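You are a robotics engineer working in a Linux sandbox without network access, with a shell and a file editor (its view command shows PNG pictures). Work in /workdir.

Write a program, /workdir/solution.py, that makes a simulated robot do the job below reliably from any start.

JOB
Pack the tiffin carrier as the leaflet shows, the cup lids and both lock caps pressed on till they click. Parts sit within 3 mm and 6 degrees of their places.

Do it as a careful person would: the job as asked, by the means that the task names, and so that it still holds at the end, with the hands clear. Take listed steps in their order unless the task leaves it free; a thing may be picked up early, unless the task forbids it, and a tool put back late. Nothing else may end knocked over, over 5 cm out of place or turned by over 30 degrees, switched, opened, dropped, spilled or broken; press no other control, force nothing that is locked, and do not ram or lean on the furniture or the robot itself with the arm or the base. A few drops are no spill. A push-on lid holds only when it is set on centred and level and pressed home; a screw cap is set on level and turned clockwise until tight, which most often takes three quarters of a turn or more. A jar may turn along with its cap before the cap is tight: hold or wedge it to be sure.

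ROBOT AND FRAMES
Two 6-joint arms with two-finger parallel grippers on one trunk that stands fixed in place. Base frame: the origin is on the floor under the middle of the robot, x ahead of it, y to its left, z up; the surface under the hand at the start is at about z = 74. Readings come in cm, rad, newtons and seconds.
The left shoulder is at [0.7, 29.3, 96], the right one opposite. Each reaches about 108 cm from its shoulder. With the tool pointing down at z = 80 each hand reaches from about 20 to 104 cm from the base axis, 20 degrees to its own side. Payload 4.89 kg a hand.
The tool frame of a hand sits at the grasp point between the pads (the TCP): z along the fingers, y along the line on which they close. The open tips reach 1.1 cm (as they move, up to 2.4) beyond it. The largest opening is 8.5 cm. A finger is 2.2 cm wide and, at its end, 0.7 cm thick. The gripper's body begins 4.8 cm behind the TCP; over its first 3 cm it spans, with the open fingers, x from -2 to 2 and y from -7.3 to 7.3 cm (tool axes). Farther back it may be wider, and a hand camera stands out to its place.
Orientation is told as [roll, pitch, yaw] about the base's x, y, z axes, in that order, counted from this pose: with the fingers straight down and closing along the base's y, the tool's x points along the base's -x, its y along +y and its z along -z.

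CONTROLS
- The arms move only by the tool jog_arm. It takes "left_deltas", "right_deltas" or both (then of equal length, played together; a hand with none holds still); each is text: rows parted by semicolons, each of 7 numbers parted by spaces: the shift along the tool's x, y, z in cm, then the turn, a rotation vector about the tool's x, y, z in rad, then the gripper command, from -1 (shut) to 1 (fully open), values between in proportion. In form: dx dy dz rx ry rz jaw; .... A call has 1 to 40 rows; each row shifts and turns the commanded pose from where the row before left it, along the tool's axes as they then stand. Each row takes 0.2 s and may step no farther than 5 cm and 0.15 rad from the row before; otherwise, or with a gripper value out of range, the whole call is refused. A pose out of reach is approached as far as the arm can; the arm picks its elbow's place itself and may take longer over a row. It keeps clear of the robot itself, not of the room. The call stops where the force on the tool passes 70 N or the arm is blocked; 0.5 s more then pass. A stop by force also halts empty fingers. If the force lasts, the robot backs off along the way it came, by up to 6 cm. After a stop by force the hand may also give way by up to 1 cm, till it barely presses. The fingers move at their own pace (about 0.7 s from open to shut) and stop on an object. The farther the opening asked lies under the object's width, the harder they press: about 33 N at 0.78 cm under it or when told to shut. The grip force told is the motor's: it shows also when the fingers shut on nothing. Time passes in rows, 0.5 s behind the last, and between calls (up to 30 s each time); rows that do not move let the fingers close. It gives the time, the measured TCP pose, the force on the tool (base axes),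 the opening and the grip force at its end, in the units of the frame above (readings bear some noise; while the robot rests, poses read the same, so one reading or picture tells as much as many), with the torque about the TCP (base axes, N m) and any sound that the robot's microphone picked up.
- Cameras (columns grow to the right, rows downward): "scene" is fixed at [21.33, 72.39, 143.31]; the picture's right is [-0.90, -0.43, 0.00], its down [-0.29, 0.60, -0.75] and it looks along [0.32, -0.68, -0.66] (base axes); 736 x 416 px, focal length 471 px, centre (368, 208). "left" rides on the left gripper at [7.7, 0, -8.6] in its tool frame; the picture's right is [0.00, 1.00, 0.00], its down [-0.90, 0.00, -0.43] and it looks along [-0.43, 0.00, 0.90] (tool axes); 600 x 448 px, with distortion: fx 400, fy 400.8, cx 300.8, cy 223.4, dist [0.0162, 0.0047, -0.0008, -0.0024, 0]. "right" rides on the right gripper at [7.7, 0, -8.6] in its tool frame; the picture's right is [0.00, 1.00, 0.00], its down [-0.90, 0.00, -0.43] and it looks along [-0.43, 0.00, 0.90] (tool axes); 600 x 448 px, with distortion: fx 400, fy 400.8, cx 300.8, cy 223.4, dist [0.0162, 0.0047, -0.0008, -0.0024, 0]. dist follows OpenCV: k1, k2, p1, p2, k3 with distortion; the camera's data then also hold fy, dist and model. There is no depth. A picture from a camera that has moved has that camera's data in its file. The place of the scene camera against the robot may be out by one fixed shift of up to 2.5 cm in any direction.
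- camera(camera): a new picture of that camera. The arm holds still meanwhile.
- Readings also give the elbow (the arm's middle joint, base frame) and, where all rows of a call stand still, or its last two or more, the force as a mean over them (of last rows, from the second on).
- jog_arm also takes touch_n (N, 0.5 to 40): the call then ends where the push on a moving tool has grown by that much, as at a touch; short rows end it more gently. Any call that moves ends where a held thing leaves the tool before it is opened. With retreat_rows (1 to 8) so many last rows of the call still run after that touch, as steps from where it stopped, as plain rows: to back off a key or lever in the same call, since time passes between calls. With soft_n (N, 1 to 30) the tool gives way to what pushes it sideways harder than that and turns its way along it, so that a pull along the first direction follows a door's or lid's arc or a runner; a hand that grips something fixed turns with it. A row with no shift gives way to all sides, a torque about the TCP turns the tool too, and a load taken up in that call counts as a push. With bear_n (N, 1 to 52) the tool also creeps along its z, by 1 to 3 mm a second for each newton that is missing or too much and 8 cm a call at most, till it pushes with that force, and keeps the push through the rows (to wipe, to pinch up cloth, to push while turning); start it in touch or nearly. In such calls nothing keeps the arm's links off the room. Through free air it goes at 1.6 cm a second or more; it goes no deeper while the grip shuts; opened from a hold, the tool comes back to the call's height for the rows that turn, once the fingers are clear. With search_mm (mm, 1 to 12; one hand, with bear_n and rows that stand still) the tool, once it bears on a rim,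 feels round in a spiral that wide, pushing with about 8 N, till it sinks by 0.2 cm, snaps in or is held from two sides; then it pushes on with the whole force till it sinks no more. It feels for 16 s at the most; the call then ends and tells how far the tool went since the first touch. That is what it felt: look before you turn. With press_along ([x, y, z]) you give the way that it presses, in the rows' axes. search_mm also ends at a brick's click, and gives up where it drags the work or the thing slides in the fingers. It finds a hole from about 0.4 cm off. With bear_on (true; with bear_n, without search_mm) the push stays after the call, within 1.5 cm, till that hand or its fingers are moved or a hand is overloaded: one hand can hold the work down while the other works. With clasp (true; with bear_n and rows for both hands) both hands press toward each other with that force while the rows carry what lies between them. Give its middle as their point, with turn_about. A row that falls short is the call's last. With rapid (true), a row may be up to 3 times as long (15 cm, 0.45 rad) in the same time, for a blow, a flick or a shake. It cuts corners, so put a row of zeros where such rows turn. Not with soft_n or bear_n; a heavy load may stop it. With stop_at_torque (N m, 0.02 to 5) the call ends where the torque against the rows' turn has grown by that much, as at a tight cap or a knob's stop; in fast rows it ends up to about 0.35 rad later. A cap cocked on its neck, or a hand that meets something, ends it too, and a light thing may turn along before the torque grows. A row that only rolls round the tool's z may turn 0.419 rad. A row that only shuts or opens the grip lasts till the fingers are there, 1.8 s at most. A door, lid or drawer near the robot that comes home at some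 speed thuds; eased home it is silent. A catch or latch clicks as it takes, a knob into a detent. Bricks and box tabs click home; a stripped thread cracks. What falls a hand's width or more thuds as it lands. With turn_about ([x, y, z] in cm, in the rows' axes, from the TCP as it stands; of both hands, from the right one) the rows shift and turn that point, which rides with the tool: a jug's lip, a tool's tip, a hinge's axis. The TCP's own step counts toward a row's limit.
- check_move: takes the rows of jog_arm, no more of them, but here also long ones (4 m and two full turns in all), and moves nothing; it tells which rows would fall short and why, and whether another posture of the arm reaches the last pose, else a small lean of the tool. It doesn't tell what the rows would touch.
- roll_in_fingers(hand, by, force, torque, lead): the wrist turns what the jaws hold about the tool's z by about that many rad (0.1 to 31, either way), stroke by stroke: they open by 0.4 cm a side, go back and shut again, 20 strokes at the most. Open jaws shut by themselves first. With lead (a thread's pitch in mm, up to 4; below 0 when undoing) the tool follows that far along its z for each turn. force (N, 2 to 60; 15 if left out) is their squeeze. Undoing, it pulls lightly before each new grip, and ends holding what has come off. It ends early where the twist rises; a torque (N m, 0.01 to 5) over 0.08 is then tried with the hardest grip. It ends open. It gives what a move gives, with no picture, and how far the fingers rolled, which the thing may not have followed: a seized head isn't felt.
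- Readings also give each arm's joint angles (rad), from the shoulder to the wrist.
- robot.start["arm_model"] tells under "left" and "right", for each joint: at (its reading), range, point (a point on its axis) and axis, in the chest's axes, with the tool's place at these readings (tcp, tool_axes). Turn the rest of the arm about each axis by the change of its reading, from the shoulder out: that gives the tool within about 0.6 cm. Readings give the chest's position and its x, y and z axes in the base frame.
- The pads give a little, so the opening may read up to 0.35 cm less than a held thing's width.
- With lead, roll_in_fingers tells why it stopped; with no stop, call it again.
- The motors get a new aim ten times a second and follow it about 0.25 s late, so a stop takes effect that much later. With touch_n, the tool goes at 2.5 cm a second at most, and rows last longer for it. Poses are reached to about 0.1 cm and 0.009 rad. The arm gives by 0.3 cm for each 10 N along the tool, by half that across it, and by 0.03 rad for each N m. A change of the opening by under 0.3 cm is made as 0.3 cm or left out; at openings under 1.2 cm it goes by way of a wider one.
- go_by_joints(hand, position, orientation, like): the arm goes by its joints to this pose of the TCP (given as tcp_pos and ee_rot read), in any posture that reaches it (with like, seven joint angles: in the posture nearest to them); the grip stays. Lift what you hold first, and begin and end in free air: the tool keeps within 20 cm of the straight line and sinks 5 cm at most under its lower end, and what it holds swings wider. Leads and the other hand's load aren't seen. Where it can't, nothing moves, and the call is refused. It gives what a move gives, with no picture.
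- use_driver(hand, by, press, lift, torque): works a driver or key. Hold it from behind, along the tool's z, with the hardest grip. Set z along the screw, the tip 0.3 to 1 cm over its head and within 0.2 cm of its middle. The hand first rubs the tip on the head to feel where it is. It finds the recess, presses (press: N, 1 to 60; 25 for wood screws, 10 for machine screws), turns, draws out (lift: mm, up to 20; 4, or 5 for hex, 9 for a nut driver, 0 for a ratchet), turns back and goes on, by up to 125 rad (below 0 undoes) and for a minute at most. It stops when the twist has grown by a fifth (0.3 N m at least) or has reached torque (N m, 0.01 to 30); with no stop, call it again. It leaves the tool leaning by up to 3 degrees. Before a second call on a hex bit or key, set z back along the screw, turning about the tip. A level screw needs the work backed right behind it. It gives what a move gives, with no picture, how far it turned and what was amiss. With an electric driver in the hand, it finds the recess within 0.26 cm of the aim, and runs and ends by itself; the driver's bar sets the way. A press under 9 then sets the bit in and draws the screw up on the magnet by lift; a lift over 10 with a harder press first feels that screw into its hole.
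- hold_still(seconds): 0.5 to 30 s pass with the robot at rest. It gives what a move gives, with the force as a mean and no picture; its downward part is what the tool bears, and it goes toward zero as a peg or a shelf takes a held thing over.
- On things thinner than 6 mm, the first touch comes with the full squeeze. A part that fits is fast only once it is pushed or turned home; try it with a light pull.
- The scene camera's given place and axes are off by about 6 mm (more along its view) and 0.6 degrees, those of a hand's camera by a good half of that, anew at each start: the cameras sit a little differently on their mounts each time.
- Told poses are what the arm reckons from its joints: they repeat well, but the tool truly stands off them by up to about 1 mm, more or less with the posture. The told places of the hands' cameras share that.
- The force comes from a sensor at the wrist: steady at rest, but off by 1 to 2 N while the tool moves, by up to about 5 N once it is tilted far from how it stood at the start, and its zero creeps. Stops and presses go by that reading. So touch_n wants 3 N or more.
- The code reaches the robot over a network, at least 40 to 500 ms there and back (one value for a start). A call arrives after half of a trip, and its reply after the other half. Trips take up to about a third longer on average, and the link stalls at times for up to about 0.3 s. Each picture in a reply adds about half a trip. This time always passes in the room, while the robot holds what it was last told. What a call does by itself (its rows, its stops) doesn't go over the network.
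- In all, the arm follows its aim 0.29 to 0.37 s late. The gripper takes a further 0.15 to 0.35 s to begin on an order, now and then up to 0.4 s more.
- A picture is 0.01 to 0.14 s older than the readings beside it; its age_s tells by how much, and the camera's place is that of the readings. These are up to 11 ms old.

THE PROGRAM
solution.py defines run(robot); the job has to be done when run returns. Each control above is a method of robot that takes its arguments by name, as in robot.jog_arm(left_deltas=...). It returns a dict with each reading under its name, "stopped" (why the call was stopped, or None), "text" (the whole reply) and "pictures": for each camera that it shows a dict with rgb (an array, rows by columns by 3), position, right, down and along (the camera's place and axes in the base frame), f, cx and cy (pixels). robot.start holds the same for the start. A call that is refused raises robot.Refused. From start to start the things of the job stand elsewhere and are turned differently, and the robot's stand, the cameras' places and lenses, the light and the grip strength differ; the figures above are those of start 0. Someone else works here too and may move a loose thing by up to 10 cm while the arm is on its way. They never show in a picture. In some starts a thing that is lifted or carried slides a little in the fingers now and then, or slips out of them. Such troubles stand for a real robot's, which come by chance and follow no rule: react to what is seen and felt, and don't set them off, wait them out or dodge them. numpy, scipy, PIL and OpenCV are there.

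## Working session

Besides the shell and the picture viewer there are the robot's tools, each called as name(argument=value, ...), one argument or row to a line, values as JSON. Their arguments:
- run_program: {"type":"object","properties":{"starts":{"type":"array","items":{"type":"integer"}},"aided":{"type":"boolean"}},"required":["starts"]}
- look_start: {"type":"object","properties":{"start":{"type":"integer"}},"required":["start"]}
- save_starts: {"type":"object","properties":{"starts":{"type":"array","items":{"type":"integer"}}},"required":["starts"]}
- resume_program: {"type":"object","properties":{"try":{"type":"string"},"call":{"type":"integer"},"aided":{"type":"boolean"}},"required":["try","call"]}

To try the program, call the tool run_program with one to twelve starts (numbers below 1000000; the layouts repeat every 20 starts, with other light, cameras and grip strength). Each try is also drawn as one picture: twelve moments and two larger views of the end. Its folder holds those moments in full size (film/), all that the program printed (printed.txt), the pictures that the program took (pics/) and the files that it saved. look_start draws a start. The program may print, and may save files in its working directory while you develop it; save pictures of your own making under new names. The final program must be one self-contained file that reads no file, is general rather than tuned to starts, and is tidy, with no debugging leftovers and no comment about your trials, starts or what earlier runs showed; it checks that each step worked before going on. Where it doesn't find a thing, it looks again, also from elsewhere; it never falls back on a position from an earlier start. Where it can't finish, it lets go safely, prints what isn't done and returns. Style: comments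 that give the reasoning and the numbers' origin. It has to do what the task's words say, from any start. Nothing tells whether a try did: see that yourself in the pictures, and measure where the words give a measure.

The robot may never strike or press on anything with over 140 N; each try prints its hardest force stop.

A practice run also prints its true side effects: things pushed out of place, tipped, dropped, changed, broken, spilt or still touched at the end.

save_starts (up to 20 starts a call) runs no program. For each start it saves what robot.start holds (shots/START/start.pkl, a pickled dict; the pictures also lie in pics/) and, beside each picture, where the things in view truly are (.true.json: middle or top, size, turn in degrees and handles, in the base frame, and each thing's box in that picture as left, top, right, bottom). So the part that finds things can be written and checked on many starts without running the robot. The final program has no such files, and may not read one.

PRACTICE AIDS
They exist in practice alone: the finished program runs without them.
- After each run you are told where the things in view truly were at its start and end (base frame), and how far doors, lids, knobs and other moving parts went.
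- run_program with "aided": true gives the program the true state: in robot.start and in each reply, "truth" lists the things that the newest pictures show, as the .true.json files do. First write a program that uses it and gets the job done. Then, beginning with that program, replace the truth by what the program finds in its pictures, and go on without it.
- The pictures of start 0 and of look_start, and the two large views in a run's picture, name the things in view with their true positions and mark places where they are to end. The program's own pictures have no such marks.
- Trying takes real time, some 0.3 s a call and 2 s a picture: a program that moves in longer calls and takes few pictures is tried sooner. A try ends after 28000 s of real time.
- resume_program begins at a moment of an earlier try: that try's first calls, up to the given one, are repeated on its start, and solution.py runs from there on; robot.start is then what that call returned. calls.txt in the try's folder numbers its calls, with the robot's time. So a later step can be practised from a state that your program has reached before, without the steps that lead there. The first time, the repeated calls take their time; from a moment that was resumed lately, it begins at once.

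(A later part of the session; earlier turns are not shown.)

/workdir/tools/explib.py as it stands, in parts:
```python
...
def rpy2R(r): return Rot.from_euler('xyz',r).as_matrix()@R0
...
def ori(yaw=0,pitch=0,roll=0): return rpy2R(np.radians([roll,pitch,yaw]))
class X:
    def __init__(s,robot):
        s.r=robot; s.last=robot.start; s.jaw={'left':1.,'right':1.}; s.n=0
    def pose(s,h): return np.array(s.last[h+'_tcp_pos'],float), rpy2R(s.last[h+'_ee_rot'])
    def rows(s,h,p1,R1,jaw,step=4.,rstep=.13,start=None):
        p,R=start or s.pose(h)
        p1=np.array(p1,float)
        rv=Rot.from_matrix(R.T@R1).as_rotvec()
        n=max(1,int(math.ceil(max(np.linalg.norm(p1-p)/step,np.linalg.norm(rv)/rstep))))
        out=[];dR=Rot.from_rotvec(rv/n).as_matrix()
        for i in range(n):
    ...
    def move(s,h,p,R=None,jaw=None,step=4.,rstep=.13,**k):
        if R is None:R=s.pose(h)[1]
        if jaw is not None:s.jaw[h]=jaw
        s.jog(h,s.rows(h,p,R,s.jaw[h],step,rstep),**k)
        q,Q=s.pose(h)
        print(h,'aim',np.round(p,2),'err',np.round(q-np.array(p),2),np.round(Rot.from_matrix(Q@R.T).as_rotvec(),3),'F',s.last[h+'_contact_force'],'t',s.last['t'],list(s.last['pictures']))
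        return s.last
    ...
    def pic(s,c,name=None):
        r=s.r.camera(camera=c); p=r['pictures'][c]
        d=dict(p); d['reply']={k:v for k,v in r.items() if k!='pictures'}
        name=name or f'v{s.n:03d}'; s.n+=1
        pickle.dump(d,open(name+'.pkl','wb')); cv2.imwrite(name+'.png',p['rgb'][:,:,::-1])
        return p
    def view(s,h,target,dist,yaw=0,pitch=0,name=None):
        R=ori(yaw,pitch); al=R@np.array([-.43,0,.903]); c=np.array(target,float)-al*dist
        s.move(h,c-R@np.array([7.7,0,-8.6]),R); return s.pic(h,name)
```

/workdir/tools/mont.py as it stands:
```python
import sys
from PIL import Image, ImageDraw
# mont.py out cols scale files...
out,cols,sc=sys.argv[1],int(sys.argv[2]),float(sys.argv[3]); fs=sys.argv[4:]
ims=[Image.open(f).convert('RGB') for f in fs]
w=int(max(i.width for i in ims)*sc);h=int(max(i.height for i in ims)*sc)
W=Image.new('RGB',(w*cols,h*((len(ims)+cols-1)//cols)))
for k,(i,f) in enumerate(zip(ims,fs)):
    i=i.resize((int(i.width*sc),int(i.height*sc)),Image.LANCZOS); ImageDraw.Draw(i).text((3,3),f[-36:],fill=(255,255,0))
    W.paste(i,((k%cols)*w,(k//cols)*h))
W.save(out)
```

View /workdir/out/m3.png

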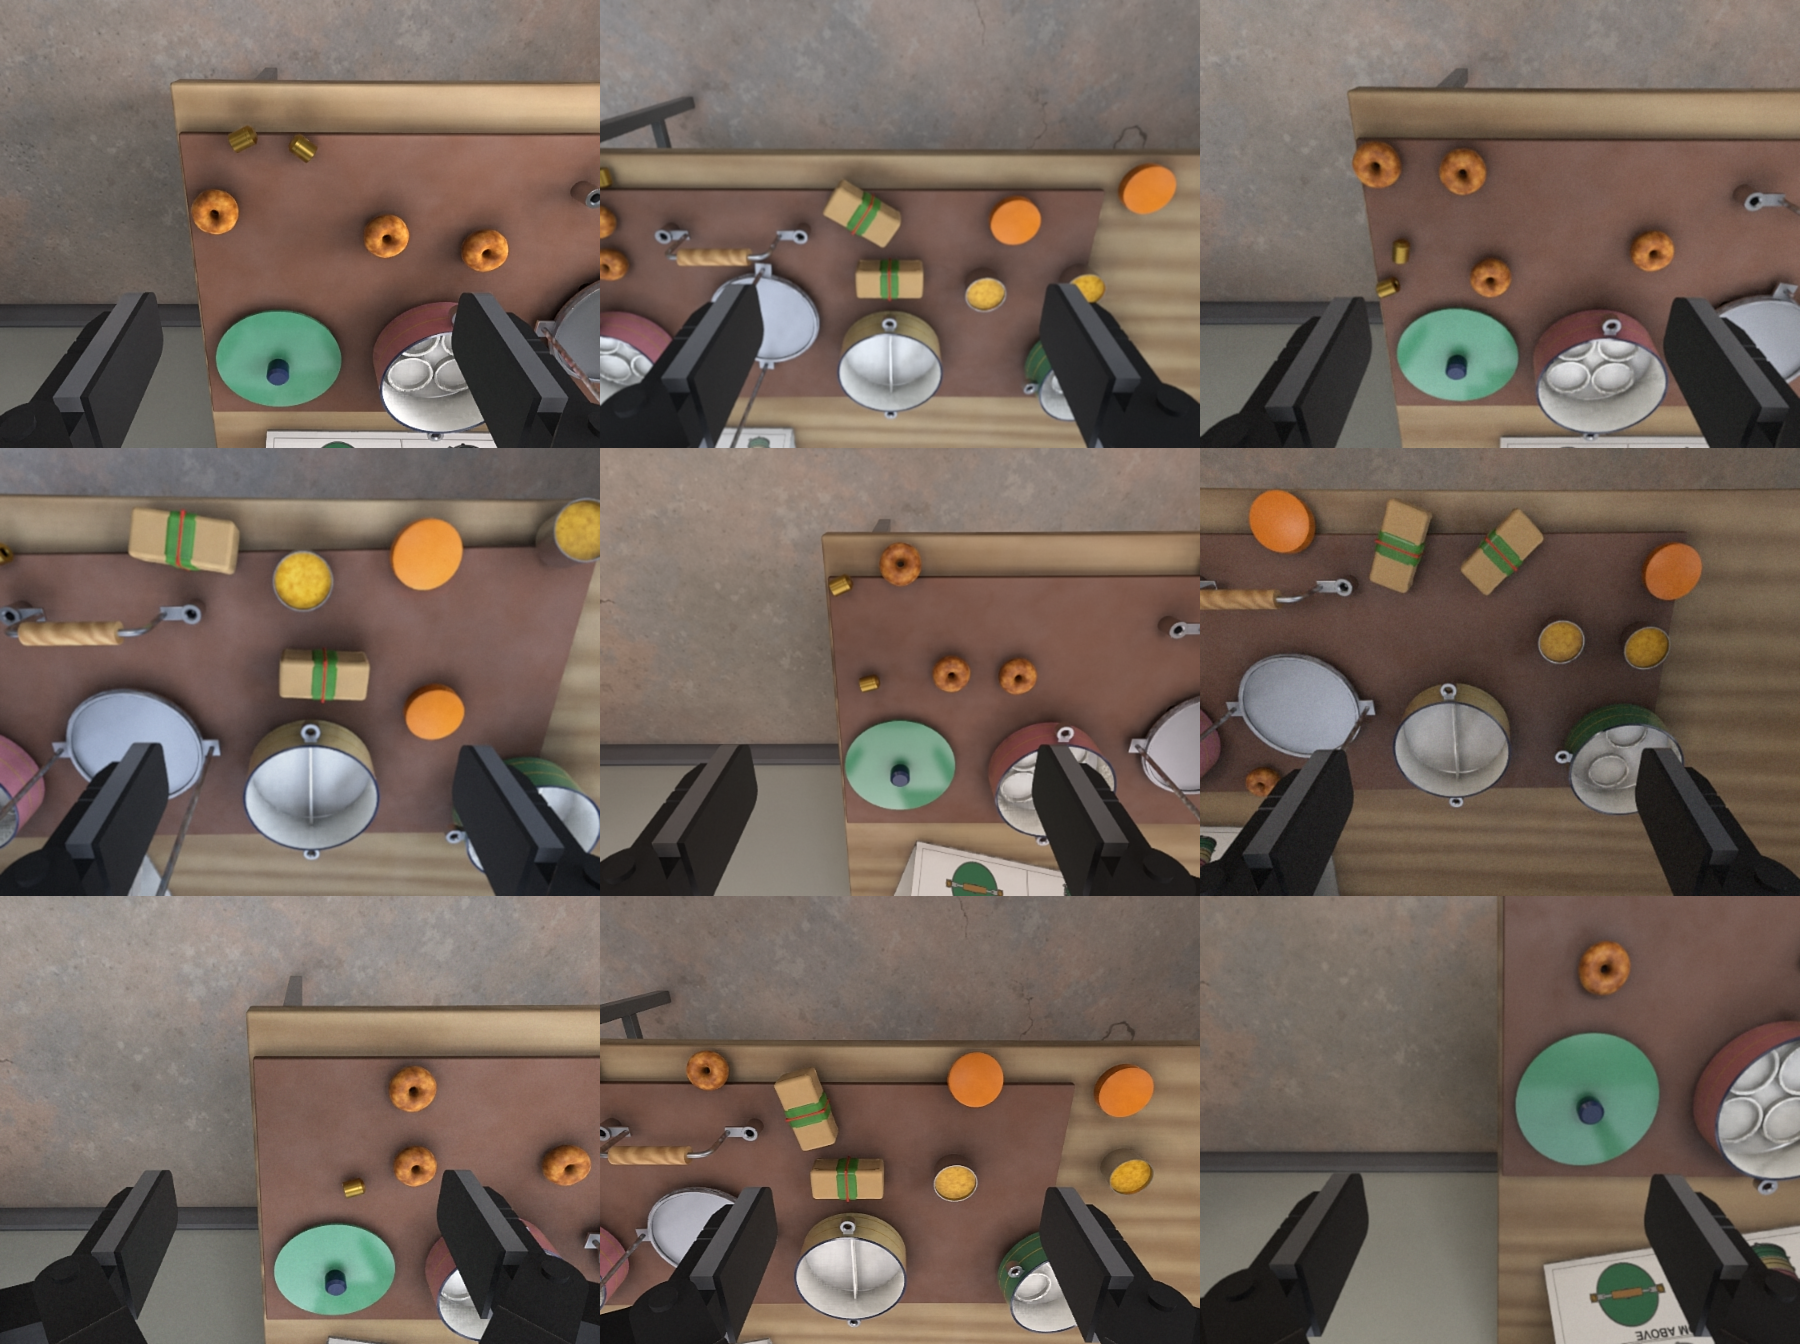

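```bash
cd /workdir/runs/004_start0; python3 ../../tools/mont.py ../../out/m1.png 3 1 g_side.png g_front.png g_back.png g_front_open.png g_front_0.png g_front_-1.png g_own_0.4.png g_own_0.png g_own_-1.png; cd ../..; python3 - <<'E'
import pickle,numpy as np,sys
sys.path.insert(0,'tools')
from explib import *
for s in range(20):
    st=pickle.load(open(f'shots/{s}/start.pkl','rb'))
    for h in ['left','right']:
        p=st['pictures'][h];R=rpy2R(st[h+'_ee_rot'])
        print(s,h,np.round(R.T@(p['position']-st[h+'_tcp_pos']),2),np.round(R.T@p['along'],3),np.round(R.T@p['right'],3),p['f'],p['cx'],p['cy'],p['rgb'].shape[:2],p.get('dist'), 'mean',p['rgb'].reshape(-1,3).mean(0).round(0))
E
```

```text
0 left [ 7.71  0.03 -8.6 ] [-0.432 -0.001  0.902] [-0.001  1.     0.   ] 400.0 300.8 223.4 (448, 600) [ 0.0162  0.0047 -0.0008 -0.0024  0.    ] mean [116.  93.  75.]
0 right [ 7.81 -0.09 -8.67] [-0.432 -0.001  0.902] [0.    1.    0.001] 400.0 300.8 223.4 (448, 600) [ 0.0162  0.0047 -0.0008 -0.0024  0.    ] mean [119. 109.  97.]
1 left [ 7.66 -0.04 -8.59] [-0.431  0.001  0.902] [-0.     1.    -0.001] 400.0 300.8 223.4 (448, 600) [ 0.0162  0.0047 -0.0008 -0.0024  0.    ] mean [131. 110.  95.]
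1 right [ 7.59 -0.04 -8.7 ] [-0.431  0.001  0.902] [-0.     1.    -0.001] 400.0 300.8 223.4 (448, 600) [ 0.0162  0.0047 -0.0008 -0.0024  0.    ] mean [118. 103.  92.]
2 left [ 7.75 -0.01 -8.57] [-0.429 -0.001  0.903] [0.    1.    0.001] 400.0 300.8 223.4 (448, 600) [ 0.0162  0.0047 -0.0008 -0.0024  0.    ] mean [120. 107.  97.]
2 right [ 7.68 -0.11 -8.73] [-0.429 -0.001  0.903] [0.    1.    0.001] 400.0 300.8 223.4 (448, 600) [ 0.0162  0.0047 -0.0008 -0.0024  0.    ] mean [110.  97.  91.]
3 left [ 7.67 -0.05 -8.59] [-0.431  0.     0.902] [0.001 1.    0.   ] 400.0 300.8 223.4 (448, 600) [ 0.0162  0.0047 -0.0008 -0.0024  0.    ] mean [113. 100.  90.]
3 right [ 7.6   0.   -8.69] [-0.43  -0.001  0.903] [0.001 1.    0.001] 400.0 300.8 223.4 (448, 600) [ 0.0162  0.0047 -0.0008 -0.0024  0.    ] mean [117. 104.  95.]
4 left [ 7.71 -0.04 -8.58] [-0.43   0.001  0.903] [-0.001  1.    -0.001] 400.0 300.8 223.4 (448, 600) [ 0.0162  0.0047 -0.0008 -0.0024  0.    ] mean [127. 107.  95.]
4 right [ 7.6  -0.08 -8.7 ] [-0.43   0.     0.903] [-0.     1.    -0.001] 400.0 300.8 223.4 (448, 600) [ 0.0162  0.0047 -0.0008 -0.0024  0.    ] mean [111.  99.  91.]
5 left [ 7.68  0.01 -8.62] [-0.43   0.001  0.903] [ 0.002  1.    -0.   ] 400.0 300.8 223.4 (448, 600) [ 0.0162  0.0047 -0.0008 -0.0024  0.    ] mean [116. 101.  92.]
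5 right [ 7.78  0.05 -8.67] [-0.431 -0.001  0.902] [0.001 1.    0.001] 400.0 300.8 223.4 (448, 600) [ 0.0162  0.0047 -0.0008 -0.0024  0.    ] mean [100.  91.  87.]
6 left [ 7.65 -0.02 -8.59] [-0.43   0.001  0.903] [-0.     1.    -0.001] 400.0 300.8 223.4 (448, 600) [ 0.0162  0.0047 -0.0008 -0.0024  0.    ] mean [111.  95.  83.]
6 right [ 7.63  0.06 -8.67] [-0.43   0.002  0.903] [-0.     1.    -0.002] 400.0 300.8 223.4 (448, 600) [ 0.0162  0.0047 -0.0008 -0.0024  0.    ] mean [115. 102.  91.]
7 left [ 7.66 -0.01 -8.6 ] [-0.43  -0.001  0.903] [-0.001  1.     0.001] 400.0 300.8 223.4 (448, 600) [ 0.0162  0.0047 -0.0008 -0.0024  0.    ] mean [121. 104.  86.]
7 right [ 7.64 -0.03 -8.66] [-0.43   0.     0.903] [ 0.  1. -0.] 400.0 300.8 223.4 (448, 600) [ 0.0162  0.0047 -0.0008 -0.0024  0.    ] mean [107.  92.  80.]
8 left [ 7.72  0.   -8.56] [-0.431  0.     0.902] [ 0.  1. -0.] 400.0 300.8 223.4 (448, 600) [ 0.0162  0.0047 -0.0008 -0.0024  0.    ] mean [154. 129. 112.]
8 right [ 7.58  0.1  -8.69] [-0.43   0.001  0.903] [-0.     1.    -0.001] 400.0 300.8 223.4 (448, 600) [ 0.0162  0.0047 -0.0008 -0.0024  0.    ] mean [122. 105.  93.]
9 left [ 7.72  0.02 -8.59] [-0.43  -0.002  0.903] [-0.     1.     0.002] 400.0 300.8 223.4 (448, 600) [ 0.0162  0.0047 -0.0008 -0.0024  0.    ] mean [150. 122. 101.]
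9 right [ 7.79 -0.01 -8.69] [-0.431 -0.001  0.903] [0.    1.    0.002] 400.0 300.8 223.4 (448, 600) [ 0.0162  0.0047 -0.0008 -0.0024  0.    ] mean [139. 124. 117.]
10 left [ 7.72 -0.05 -8.56] [-0.431 -0.001  0.902] [0.    1.    0.001] 400.0 300.8 223.4 (448, 600) [ 0.0162  0.0047 -0.0008 -0.0024  0.    ] mean [124. 103.  88.]
10 right [ 7.63 -0.07 -8.65] [-0.431  0.001  0.902] [ 0.     1.    -0.001] 400.0 300.8 223.4 (448, 600) [ 0.0162  0.0047 -0.0008 -0.0024  0.    ] mean [112. 100.  92.]
11 left [ 7.74 -0.01 -8.61] [-0.43   0.003  0.903] [ 0.001  1.    -0.003] 400.0 300.8 223.4 (448, 600) [ 0.0162  0.0047 -0.0008 -0.0024  0.    ] mean [97. 81. 68.]
11 right [ 7.76 -0.06 -8.71] [-0.43   0.001  0.903] [-0.001  1.    -0.001] 400.0 300.8 223.4 (448, 600) [ 0.0162  0.0047 -0.0008 -0.0024  0.    ] mean [91. 86. 78.]
12 left [ 7.69  0.02 -8.57] [-0.432 -0.001  0.902] [-0.     1.     0.002] 400.0 300.8 223.4 (448, 600) [ 0.0162  0.0047 -0.0008 -0.0024  0.    ] mean [139. 118. 100.]
12 right [ 7.78  0.   -8.7 ] [-0.432 -0.001  0.902] [-0.001  1.     0.001] 400.0 300.8 223.4 (448, 600) [ 0.0162  0.0047 -0.0008 -0.0024  0.    ] mean [123. 113. 104.]
13 left [ 7.7  -0.02 -8.58] [-0.428  0.001  0.904] [ 0.     1.    -0.001] 400.0 300.8 223.4 (448, 600) [ 0.0162  0.0047 -0.0008 -0.0024  0.    ] mean [119.  98.  85.]
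13 right [ 7.88 -0.09 -8.55] [-0.428  0.001  0.904] [ 0.  1. -0.] 400.0 300.8 223.4 (448, 600) [ 0.0162  0.0047 -0.0008 -0.0024  0.    ] mean [123. 111. 103.]
14 left [ 7.63  0.02 -8.57] [-0.428  0.     0.904] [-0.001  1.    -0.001] 400.0 300.8 223.4 (448, 600) [ 0.0162  0.0047 -0.0008 -0.0024  0.    ] mean [130. 115. 103.]
14 right [ 7.7   0.09 -8.68] [-0.43  -0.     0.903] [-0.001  1.    -0.   ] 400.0 300.8 223.4 (448, 600) [ 0.0162  0.0047 -0.0008 -0.0024  0.    ] mean [103.  95.  88.]
15 left [ 7.62  0.   -8.58] [-0.432  0.     0.902] [0.001 1.    0.   ] 400.0 300.8 223.4 (448, 600) [ 0.0162  0.0047 -0.0008 -0.0024  0.    ] mean [131. 105.  90.]
15 right [ 7.65  0.08 -8.66] [-0.432  0.001  0.902] [ 0.001  1.    -0.   ] 400.0 300.8 223.4 (448, 600) [ 0.0162  0.0047 -0.0008 -0.0024  0.    ] mean [153. 133. 122.]
16 left [ 7.71 -0.02 -8.59] [-0.43  -0.     0.903] [-0.001  1.    -0.   ] 400.0 300.8 223.4 (448, 600) [ 0.0162  0.0047 -0.0008 -0.0024  0.    ] mean [116.  96.  82.]
16 right [ 7.68 -0.11 -8.69] [-0.43   0.001  0.903] [-0.     1.    -0.001] 400.0 300.8 223.4 (448, 600) [ 0.0162  0.0047 -0.0008 -0.0024  0.    ] mean [125. 113. 109.]
17 left [ 7.7   0.01 -8.58] [-0.43   0.002  0.903] [ 0.001  1.    -0.001] 400.0 300.8 223.4 (448, 600) [ 0.0162  0.0047 -0.0008 -0.0024  0.    ] mean [120. 100.  85.]
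17 right [ 7.78  0.03 -8.68] [-0.43   0.001  0.903] [ 0.     1.    -0.001] 400.0 300.8 223.4 (448, 600) [ 0.0162  0.0047 -0.0008 -0.0024  0.    ] mean [121. 110. 102.]
18 left [ 7.68 -0.03 -8.56] [-0.43   0.     0.903] [0.001 1.    0.   ] 400.0 300.8 223.4 (448, 600) [ 0.0162  0.0047 -0.0008 -0.0024  0.    ] mean [158. 132. 113.]
18 right [ 7.6  -0.08 -8.72] [-0.43   0.     0.903] [0.001 1.    0.   ] 400.0 300.8 223.4 (448, 600) [ 0.0162  0.0047 -0.0008 -0.0024  0.    ] mean [153. 128. 113.]
19 left [ 7.7   0.04 -8.59] [-0.429  0.     0.903] [0.001 1.    0.   ] 400.0 300.8 223.4 (448, 600) [ 0.0162  0.0047 -0.0008 -0.0024  0.    ] mean [101.  86.  78.]
19 right [ 7.74  0.09 -8.7 ] [-0.43   0.001  0.903] [ 0.  1. -0.] 400.0 300.8 223.4 (448, 600) [ 0.0162  0.0047 -0.0008 -0.0024  0.    ] mean [104.  95.  85.]
```

View /workdir/out/m1.png

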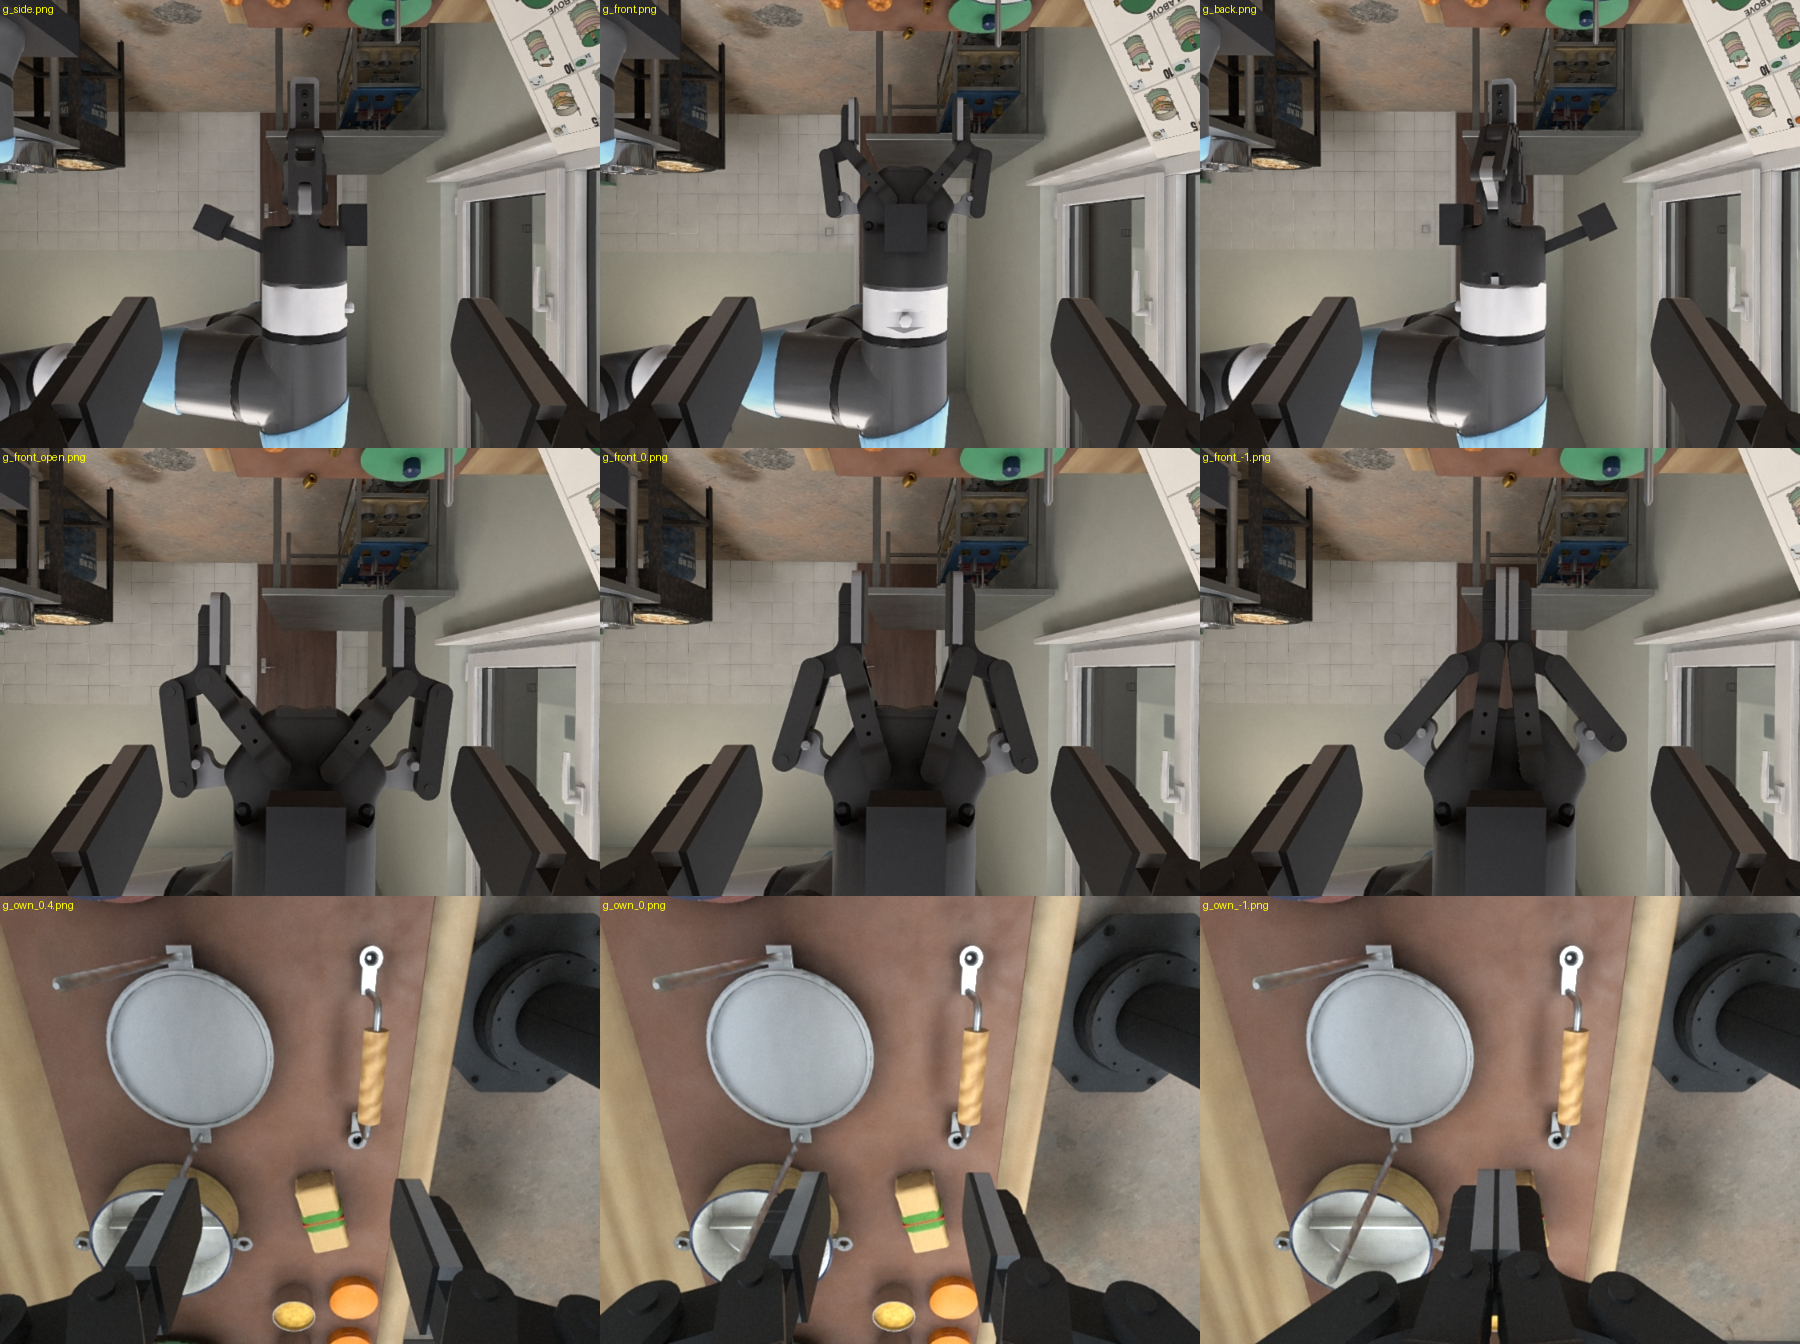

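```bash
cd /workdir; python3 - <<'E'
import pickle,numpy as np,sys,glob
sys.path.insert(0,'tools')
from explib import *
np.set_printoptions(suppress=True,linewidth=200)
st=pickle.load(open('shots/0/start.pkl','rb'))
def fk(h,q):
    m=st['arm_model'][h]; R=np.eye(3);t=np.zeros(3)
    for a,p,q0,qi in zip(m['axis'],m['point'],m['at'],q):
        a=np.array(a);p=np.array(p)
        if not a.any(): continue
        r=Rot.from_rotvec(a/np.linalg.norm(a)*(qi-q0)).as_matrix()
        t=t+R@(p-r@p);R=R@r
    return R@m['tcp']+t+[0,0,96],R@np.array(m['tool_axes']).T
import os
for f in sorted(glob.glob('runs/003_start0/*.pkl')+glob.glob('runs/004_start0/g_own*.pkl'),key=os.path.getmtime):
    d=pickle.load(open(f,'rb'));r=d['reply']
    h=min(['left','right'],key=lambda h:np.linalg.norm(d['position']-r[h+'_tcp_pos']))
    R=rpy2R(r[h+'_ee_rot']);C=np.c_[d['right'],d['down'],d['along']]
    p,Rf=fk(h,r[h+'_joint angles'])
    print(f[-16:],h[0],np.round(C.T@(r[h+'_tcp_pos']-d['position']),2),np.round(Rot.from_matrix(R.T@C).as_euler('ZXY',degrees=True),2),'fk',np.round(p-r[h+'_tcp_pos'],2),np.round(Rot.from_matrix(Rf.T@C).as_euler('ZXY',degrees=True),2))
E
```

```text
Traceback (most recent call last):
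  File "<stdin>", line 17, in <module>
  File "<stdin>", line 17, in <lambda>
KeyError: 'left_tcp_pos'
```

```bash
cd /workdir; python3 - <<'E'
import pickle
d=pickle.load(open('runs/003_start0/cap1_a.pkl','rb'));print({k:v for k,v in d['reply'].items() if k!='truth'}); print({k:v for k,v in d.items() if k not in('rgb','reply')})
E
cat runs/003_start0/pics/00[3-5]_right.json; ls runs/003_start0/pics | head; tail -5 runs/003_start0/calls.txt
```

```text
{'stopped': None, 'text': 'taken', 'taken': ''}
{'position': array([ 56.99, -43.64,  89.09]), 'right': array([-0.0035,  1.    , -0.0012]), 'down': array([0.9027, 0.0037, 0.4302]), 'along': array([ 4.302e-01,  5.000e-04, -9.027e-01]), 'f': 400.0, 'cx': 300.8, 'cy': 223.4, 'fy': 400.8, 'dist': array([ 0.0162,  0.0047, -0.0008, -0.0024,  0.    ]), 'model': 'radial', 'age_s': 0.114}
{"position": [73.46, -28.03, 99.03], "right": [-0.0032, 1.0, -0.0028], "down": [1.0, 0.0032, -0.0018], "along": [-0.0018, -0.0029, -1.0], "f": 400.0, "cx": 300.8, "cy": 223.4, "fy": 400.8, "dist": [0.0162, 0.0047, -0.0008, -0.0024, 0], "model": "radial", "age_s": 0.125}000_left.json
000_left.png
000_right.json
000_right.png
000_scene.json
000_scene.png
003_right.json
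003_right.png
006_right.json
006_right.png
42 62.2 s camera
43 64.6 s jog_arm
44 64.7 s camera
45 66.5 s jog_arm
46 66.6 s camera
```

```bash
cd /workdir; python3 - <<'E'
s=open('tools/explib.py').read()
s=s.replace("""        r=s.r.camera(camera=c); p=r['pictures'][c]
        d=dict(p); d['reply']={k:v for k,v in r.items() if k!='pictures'}""","""        s.last=s.r.hold_still(seconds=0.6)
        r=s.r.camera(camera=c); p=r['pictures'][c]
        d=dict(p); d['reply']={k:v for k,v in s.last.items() if k!='pictures'}; d['hand']=c; d['truth']=r.get('truth')""")
s=s.replace("""        print(h,'aim',""","""        if s.verbose or np.linalg.norm(q-np.array(p))>.3: print(h,'aim',""").replace("class X:\n","class X:\n    verbose=False\n")
open('tools/explib.py','w').write(s)
E
cat > tools/e4.py <<'E'
def run(robot):
    x=X(robot)
    x.move('left',[55,45,112],ori())
    h='right'
    k=0
    for tgt,d,yaw,pit in [([70,-30,76],38,0,0),([70,-30,76],38,-60,0),([70,-30,76],38,60,0),([70,-30,76],38,120,0),([70,-30,76],38,60,25),([70,-30,76],38,0,-20),([70,-30,76],38,-60,25),([70,-30,76],26,0,0),([73,-28,76],24,-70,0),([73,-28,76],24,70,0),([73,-28,76],24,0,25),([65,-10,76],40,0,0),([65,-10,76],40,70,0)]:
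        x.view(h,tgt,d,yaw,pit,f'cal_r{k:02d}');k+=1
        print(k,x.last['right_tcp_pos'],x.last['right_ee_rot'])
    x.move(h,[60,-25,112],ori())
    # leaflet close-ups
    A=np.array([98.46,-0.93,74.2]);B=np.array([88.54,-42.69,74.2]);u=(B-A)/np.linalg.norm(B-A);n=np.array([-u[1],u[0],0])
    print(u,n)
    yaw=np.degrees(np.arctan2(n[1],n[0]))
    x.view(h,A+u*21+n*8+[0,0,12],36,yaw,-25,'leafA')
    x.view(h,A+u*10+n*7+[0,0,12],26,yaw,-25,'leafB')
    x.move(h,[60,-25,112],ori())
    x.move(h,[55,-45,112],ori())
    h='left';k=0
    for tgt,d,yaw,pit in [([68,20,76],38,0,0),([68,20,76],38,-60,0),([68,20,76],38,60,0),([68,20,76],38,-120,0),([68,20,76],38,-60,25),([68,20,76],38,0,-20),([68,20,76],38,60,25),([73,9,76],26,0,0),([73,9,76],26,-70,0),([73,9,76],24,0,25),([65,-10,76],42,0,0),([65,-10,76],42,-70,0)]:
        x.view(h,tgt,d,yaw,pit,f'cal_l{k:02d}');k+=1
E
cat tools/explib.py tools/e4.py > solution.py
```

```text
(no output)
```

run_program(
  starts=[0],
  aided=true,
)

```text
start 0: the program ran to its end; ended at 125 s after 85 calls; force stops 0; side effects: none; picture: runs/005_start0/film.png
truly, at the start (base frame, cm): tiffin frame middle [69.5, -9.5, 84.4], turned -90.0 degrees; green tiffin tier middle [75.8, 35.0, 77.6], turned -22.0 degrees; cream tiffin tier middle [73.5, 9.0, 77.6], turned 0.0 degrees; pink tiffin tier middle [73.5, -28.0, 77.6], turned 0.0 degrees; dhal cup middle [60.5, 30.0, 76.5], turned -90.0 degrees; dhal cup middle [60.5, 21.5, 76.5], turned -90.0 degrees; roti parcel middle [57.5, 7.3, 76.6], turned 105.0 degrees; roti parcel middle [58.1, 43.8, 75.6], turned -123.0 degrees; vadai fritter middle [47.4, -25.7, 75.1], turned -90.0 degrees; vadai fritter middle [48.3, -41.0, 75.6], turned 12.0 degrees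; vadai fritter middle [54.8, -25.1, 76.1], turned 36.0 degrees; vadai fritter middle [56.0, -40.7, 76.1], turned 155.0 degrees; tiffin cover middle [74.5, -45.3, 76.6], turned -90.0 degrees; tiffin handle middle [54.5, -9.5, 78.8], turned -90.0 degrees; orange cup lid middle [53.3, 30.0, 75.8], turned -90.0 degrees; orange cup lid middle [53.3, 21.0, 75.8], turned -90.0 degrees
truly, at the end (base frame, cm): tiffin frame middle [64.9, -10.7, 84.4], turned -134.0 degrees; green tiffin tier middle [75.8, 35.0, 77.6], turned -22.0 degrees; cream tiffin tier middle [73.5, 9.0, 77.6], turned 0.0 degrees; pink tiffin tier middle [73.5, -28.0, 77.6], turned 0.0 degrees; dhal cup middle [60.5, 30.0, 76.5], turned -90.0 degrees; dhal cup middle [60.5, 21.5, 76.5], turned -90.0 degrees; roti parcel middle [57.5, 7.3, 76.6], turned 105.0 degrees; roti parcel middle [58.1, 43.8, 75.6], turned -123.0 degrees; vadai fritter middle [47.4, -25.7, 75.1], turned -90.0 degrees; vadai fritter middle [48.3, -41.0, 75.6], turned 12.0 degrees; vadai fritter middle [54.8, -25.1, 76.1], turned 36.0 degrees; vadai fritter middle [56.0, -40.7, 76.1], turned 155.0 degrees; tiffin cover middle [74.5, -45.3, 76.6], turned -90.0 degrees; tiffin handle middle [54.5, -9.5, 78.8], turned -90.0 degrees; orange cup lid middle [53.3, 30.0, 75.8], turned -90.0 degrees; orange cup lid middle [53.3, 21.0, 75.8], turned -90.0 degrees
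1 [61.3, -30.08, 101.75] [0.0, 0.002, 0.0]
2 [65.7, -22.49, 101.72] [-0.004, -0.003, -1.049]
3 [65.76, -37.36, 101.64] [0.0, -0.009, 1.047]
4 [74.28, -37.52, 101.71] [0.005, 0.0, 2.096]
5 [71.6, -27.36, 102.99] [-0.005, 0.436, 1.047]
6 [53.02, -29.93, 97.21] [0.002, -0.351, 0.004]
7 [71.49, -32.72, 102.89] [-0.001, 0.435, -1.054]
8 [66.52, -30.0, 90.93] [-0.001, 0.002, -0.002]
9 [72.12, -25.49, 89.04] [-0.002, -0.002, -1.22]
10 [72.1, -30.47, 89.04] [0.005, -0.003, 1.216]
11 [76.15, -28.0, 88.98] [-0.002, 0.433, 0.007]
12 [55.45, -10.04, 103.53] [0.005, -0.002, 0.002]
13 [61.75, -18.89, 103.56] [0.004, 0.003, 1.218]
[-0.23111654 -0.97292607  0.        ] [ 0.97292607 -0.23111654  0.        ]
```

```bash
cd /workdir; cat > tools/chk.py <<'E'
import pickle,numpy as np,sys,glob,os
sys.path.insert(0,'tools')
from explib import *
np.set_printoptions(suppress=True,linewidth=200)
st=pickle.load(open('shots/0/start.pkl','rb'))
def fk(h,q):
    m=st['arm_model'][h]; R=np.eye(3);t=np.zeros(3)
    for a,p,q0,qi in zip(m['axis'],m['point'],m['at'],q):
        a=np.array(a);p=np.array(p)
        if not a.any(): continue
        r=Rot.from_rotvec(a/np.linalg.norm(a)*(qi-q0)).as_matrix()
        t=t+R@(p-r@p);R=R@r
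    return R@m['tcp']+t+[0,0,96],R@np.array(m['tool_axes']).T
for f in sorted(glob.glob('runs/005_start0/cal*.pkl')):
    d=pickle.load(open(f,'rb'));r=d['reply']
    h=d['hand']
    R=rpy2R(r[h+'_ee_rot']);C=np.c_[d['right'],d['down'],d['along']]
    p,Rf=fk(h,r[h+'_joint angles'])
    print(f[-8:],np.round(C.T@(r[h+'_tcp_pos']-d['position']),2),np.round(Rot.from_matrix(R.T@C).as_euler('ZXY',degrees=True),2),'fk',np.round(p-r[h+'_tcp_pos'],2),np.round(Rot.from_matrix(Rf.T@C).as_euler('ZXY',degrees=True),2))
E
python3 tools/chk.py
```

```text
_l00.pkl [-0.01  3.27 11.11] [ 90.03 -25.59  -0.04] fk [-0.04 -0.03 -0.04] [ 89.9  -25.59  -0.07]
_l01.pkl [ 0.03  3.29 11.06] [ 90.05 -25.53   0.04] fk [ 0.01 -0.01  0.03] [ 90.03 -25.49   0.01]
_l02.pkl [-0.02  3.25 11.07] [ 90.02 -25.54  -0.01] fk [-0.01 -0.03 -0.06] [ 89.91 -25.58  -0.1 ]
_l03.pkl [ 0.02  3.24 11.04] [ 90.04 -25.48   0.09] fk [0.01 0.02 0.05] [ 90.02 -25.5    0.04]
_l04.pkl [ 0.03  3.25 11.03] [ 90.01 -25.51   0.05] fk [-0.02 -0.01 -0.03] [ 90.02 -25.51   0.08]
_l05.pkl [ 0.    3.28 11.1 ] [ 90.02 -25.56   0.02] fk [0.07 0.01 0.06] [ 90.08 -25.43  -0.02]
_l06.pkl [-0.01  3.24 11.05] [ 90.12 -25.48   0.03] fk [-0.04  0.01 -0.04] [ 90.05 -25.54  -0.13]
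_l07.pkl [-0.02  3.29 11.08] [ 90.02 -25.5    0.02] fk [-0.01  0.01  0.01] [ 90.16 -25.52   0.08]
_l08.pkl [ 0.05  3.26 11.06] [ 90.07 -25.47   0.01] fk [0.04 0.07 0.01] [ 90.06 -25.53  -0.  ]
_l09.pkl [ 0.02  3.3  11.03] [ 90.08 -25.6    0.05] fk [-0.01 -0.04 -0.02] [ 90.03 -25.52  -0.05]
_l10.pkl [-0.01  3.28 11.07] [ 90.01 -25.52   0.06] fk [ 0.06  0.07 -0.04] [ 90.08 -25.5   -0.03]
_l11.pkl [ 0.04  3.26 11.05] [ 90.05 -25.48   0.08] fk [0.04 0.02 0.03] [ 89.99 -25.49  -0.05]
_r00.pkl [ 0.11  3.27 11.21] [ 89.94 -25.58  -0.07] fk [ 0.03 -0.01  0.08] [ 90.12 -25.47   0.07]
_r01.pkl [ 0.11  3.17 11.14] [ 90.1  -25.51   0.12] fk [0.01 0.05 0.02] [ 90.06 -25.54   0.01]
_r02.pkl [-0.04  3.3  11.2 ] [ 89.96 -25.48   0.01] fk [ 0.01 -0.02 -0.05] [ 89.93 -25.49  -0.08]
_r03.pkl [-0.11  3.21 11.15] [ 89.99 -25.44  -0.04] fk [ 0.05 -0.04  0.12] [ 90.06 -25.55   0.1 ]
_r04.pkl [-0.05  3.36 11.18] [ 89.99 -25.43  -0.  ] fk [-0.06 -0.    0.02] [ 89.99 -25.48  -0.05]
_r05.pkl [ 0.1   3.22 11.22] [ 90.03 -25.49  -0.06] fk [ 0.05 -0.02  0.03] [ 89.96 -25.47  -0.05]
_r06.pkl [ 0.12  3.19 11.18] [ 90.05 -25.58   0.05] fk [-0.07  0.01  0.03] [ 89.95 -25.57   0.05]
_r07.pkl [ 0.09  3.27 11.2 ] [ 90.02 -25.55   0.01] fk [ 0.06 -0.04  0.05] [ 90.05 -25.44   0.09]
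_r08.pkl [ 0.14  3.14 11.16] [ 90.08 -25.45   0.04] fk [-0.03 -0.04 -0.02] [ 90.09 -25.48   0.08]
_r09.pkl [-0.06  3.27 11.21] [ 90.   -25.56   0.04] fk [-0.05  0.02 -0.08] [ 90.05 -25.58  -0.1 ]
_r10.pkl [ 0.09  3.32 11.18] [ 90.05 -25.53   0.05] fk [0.03 0.03 0.09] [ 90.02 -25.42  -0.02]
_r11.pkl [ 0.07  3.25 11.17] [ 90.03 -25.51  -0.03] fk [ 0.05 -0.02  0.04] [ 90.03 -25.48  -0.03]
_r12.pkl [-0.06  3.27 11.21] [ 89.94 -25.49  -0.08] fk [ 0.04 -0.05  0.09] [ 90.01 -25.52   0.08]
```

```bash
cd /workdir; cat > tools/ba.py <<'E'
import pickle,numpy as np,sys,glob,os,cv2,itertools,time
sys.path.insert(0,'tools')
from explib import *
from scipy.optimize import least_squares
np.set_printoptions(suppress=True,linewidth=200,precision=3)
def load(pat):
    return [pickle.load(open(f,'rb')) for f in sorted(glob.glob(pat))]
def K(d): return np.array([[d['f'],0,d['cx']],[0,d['fy'],d['cy']],[0,0,1]])
sift=cv2.SIFT_create(contrastThreshold=0.008,edgeThreshold=8)
def feats(d):
    g=cv2.cvtColor(d['rgb'],cv2.COLOR_RGB2GRAY)
    m=np.full(g.shape,255,np.uint8); m[270:,:185]=0; m[270:,415:]=0
    k,de=sift.detectAndCompute(g,m)
    uv=np.array([p.pt for p in k])
    return uv,de,np.array([p.size for p in k])
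def run(pat):
    D=load(pat);F=[feats(d) for d in D]
    C=[np.c_[d['right'],d['down'],d['along']] for d in D];P=[d['position'] for d in D]
    print([len(f[0]) for f in F])
    M=[]
    bf=cv2.BFMatcher()
    for i,j in itertools.combinations(range(len(D)),2):
        for a,b in bf.knnMatch(F[i][1],F[j][1],k=2):
            if a.distance<.75*b.distance and F[i][2][a.queryIdx]<8: M.append((i,j,*F[i][0][a.queryIdx],*F[j][0][a.trainIdx]))
    M=np.array(M);I=M[:,0].astype(int);J=M[:,1].astype(int);C=np.array(C);P=np.array(P)
    def res(x,full=False):
        k=K(D[0]).copy();dist=D[0]['dist'].copy()
        if len(x)>6: k[0,0]+=x[6];k[1,1]+=x[6];dist[0]+=x[7]
        dR=Rot.from_rotvec(x[3:6]).as_matrix()
        def rays(uv,I):
            n=cv2.undistortPoints(uv.reshape(-1,1,2),k,dist).reshape(-1,2);n=np.c_[n,np.ones(len(n))]
            r=np.einsum('nij,nj->ni',C[I]@dR,n);return P[I]+C[I]@x[:3],r/np.linalg.norm(r,axis=1)[:,None]
        p,a=rays(M[:,2:4].copy(),I);q,b=rays(M[:,4:6].copy(),J)
        n=np.cross(a,b);nn=np.linalg.norm(n,axis=1)
        s=np.einsum('ni,ni->n',np.cross(q-p,b),n)/nn**2
        e=np.einsum('ni,ni->n',q-p,n)/nn
        if full: return p+a*s[:,None],e,s
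        return e/np.maximum(np.abs(s),20)*400
    X,e,s=res(np.zeros(6),True);ok=(np.abs(e)<2.5)&(X[:,2]>70)&(X[:,2]<100)&(s>15)
    print(len(M),ok.sum());M=M[ok];I=I[ok];J=J[ok]
    for n in (6,8):
        x=np.zeros(n)
        for fs in (3,1,.5):
            r=least_squares(res,x,loss='cauchy',f_scale=fs);x=r.x
        cov=np.linalg.inv(r.jac.T@r.jac)*.25
        print(x[:3],np.degrees(x[3:6]),x[6:],'med',np.median(np.abs(r.fun)),'sd',np.sqrt(np.diag(cov))*np.r_[1,1,1,57,57,57,1,1][:n])
        X,e,s=res(x,True);g=np.abs(r.fun)<1
        z=X[g,2];print(' mat z',np.median(z[(z>74.6)&(z<75.4)]),((z>74.6)&(z<75.4)).sum(),'table',np.median(z[(z>73.6)&(z<74.4)]))
        if n==6:x6=x
    return x6
if __name__=='__main__':
    xr=run('runs/005_start0/cal_r*.pkl');xl=run('runs/005_start0/cal_l*.pkl')
    pickle.dump({'right':xr,'left':xl},open('out/he0.pkl','wb'))
E
time python3 tools/ba.py; cd runs/005_start0; python3 -c "
from PIL import Image
Image.open('leafB.png').rotate(180).resize((1500,1120),Image.LANCZOS).save('../../out/leafB.png')"
```

```text
[677, 985, 800, 856, 1071, 788, 981, 420, 500, 517, 562, 663, 1004]
2604 1131
[ 0.108 -0.178  0.202] [-0.138  0.109 -0.26 ] [] med 0.6799884319688847 sd [0.009 0.018 0.023 0.027 0.012 0.029]
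 mat z 75.03771685171148 32 table 74.09036792457619
[ 0.11  -0.172  0.333] [-0.131  0.107 -0.259] [-1.254 -0.004] med 0.6845879728431715 sd [0.009 0.019 0.073 0.028 0.012 0.03  0.787 0.004]
 mat z 75.04279590180012 37 table 74.16990731983827
[417, 721, 514, 571, 616, 454, 573, 220, 326, 276, 493, 911]
1721 571
[-0.156 -0.134  0.576] [-0.194 -0.06  -0.256] [] med 0.5317559142129861 sd [0.018 0.029 0.025 0.045 0.027 0.038]
 mat z 74.9897560517555 15 table 74.1911850727844
[-0.152 -0.139  0.675] [-0.205 -0.067 -0.26 ] [-1.183 -0.003] med 0.5364506063912362 sd [0.018 0.029 0.075 0.045 0.027 0.038 1.045 0.003]
 mat z 74.87727987520567 13 table 74.26478290234667
real	0m10.691s
user	0m11.392s
sys	0m0.245s
```

```bash
cd /workdir; cat > tools/crop.py <<'E'
import sys
from PIL import Image, ImageDraw
# crop.py out cols size  file:x:y:half ...
out,cols,S=sys.argv[1],int(sys.argv[2]),int(sys.argv[3]); fs=sys.argv[4:]
W=Image.new('RGB',(S*cols,S*((len(fs)+cols-1)//cols)))
for k,f in enumerate(fs):
    n,x,y,h=f.split(':');x,y,h=int(x),int(y),int(h)
    i=Image.open(n).convert('RGB').crop((x-h,y-h,x+h,y+h)).resize((S,S),Image.BICUBIC);ImageDraw.Draw(i).text((3,3),f[-34:],fill=(255,255,0))
    W.paste(i,((k%cols)*S,(k//cols)*S))
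W.save(out)
E
cd runs/003_start0; python3 ../../tools/crop.py ../../out/m1.png 4 400 pink_top.png:300:70:40 pink_obl.png:296:115:45 green_obl.png:395:140:50 cream_obl.png:150:225:50 cream_obl.png:400:240:50 rodtip.png:298:255:30 pink_obl.png:520:160:50 handle_b.png:165:180:50 cap1_a.png:305:240:40 cap1_c.png:308:228:40 cover_obl.png:298:225:40 handle_b.png:296:245:110
```

```text
(no output)
```

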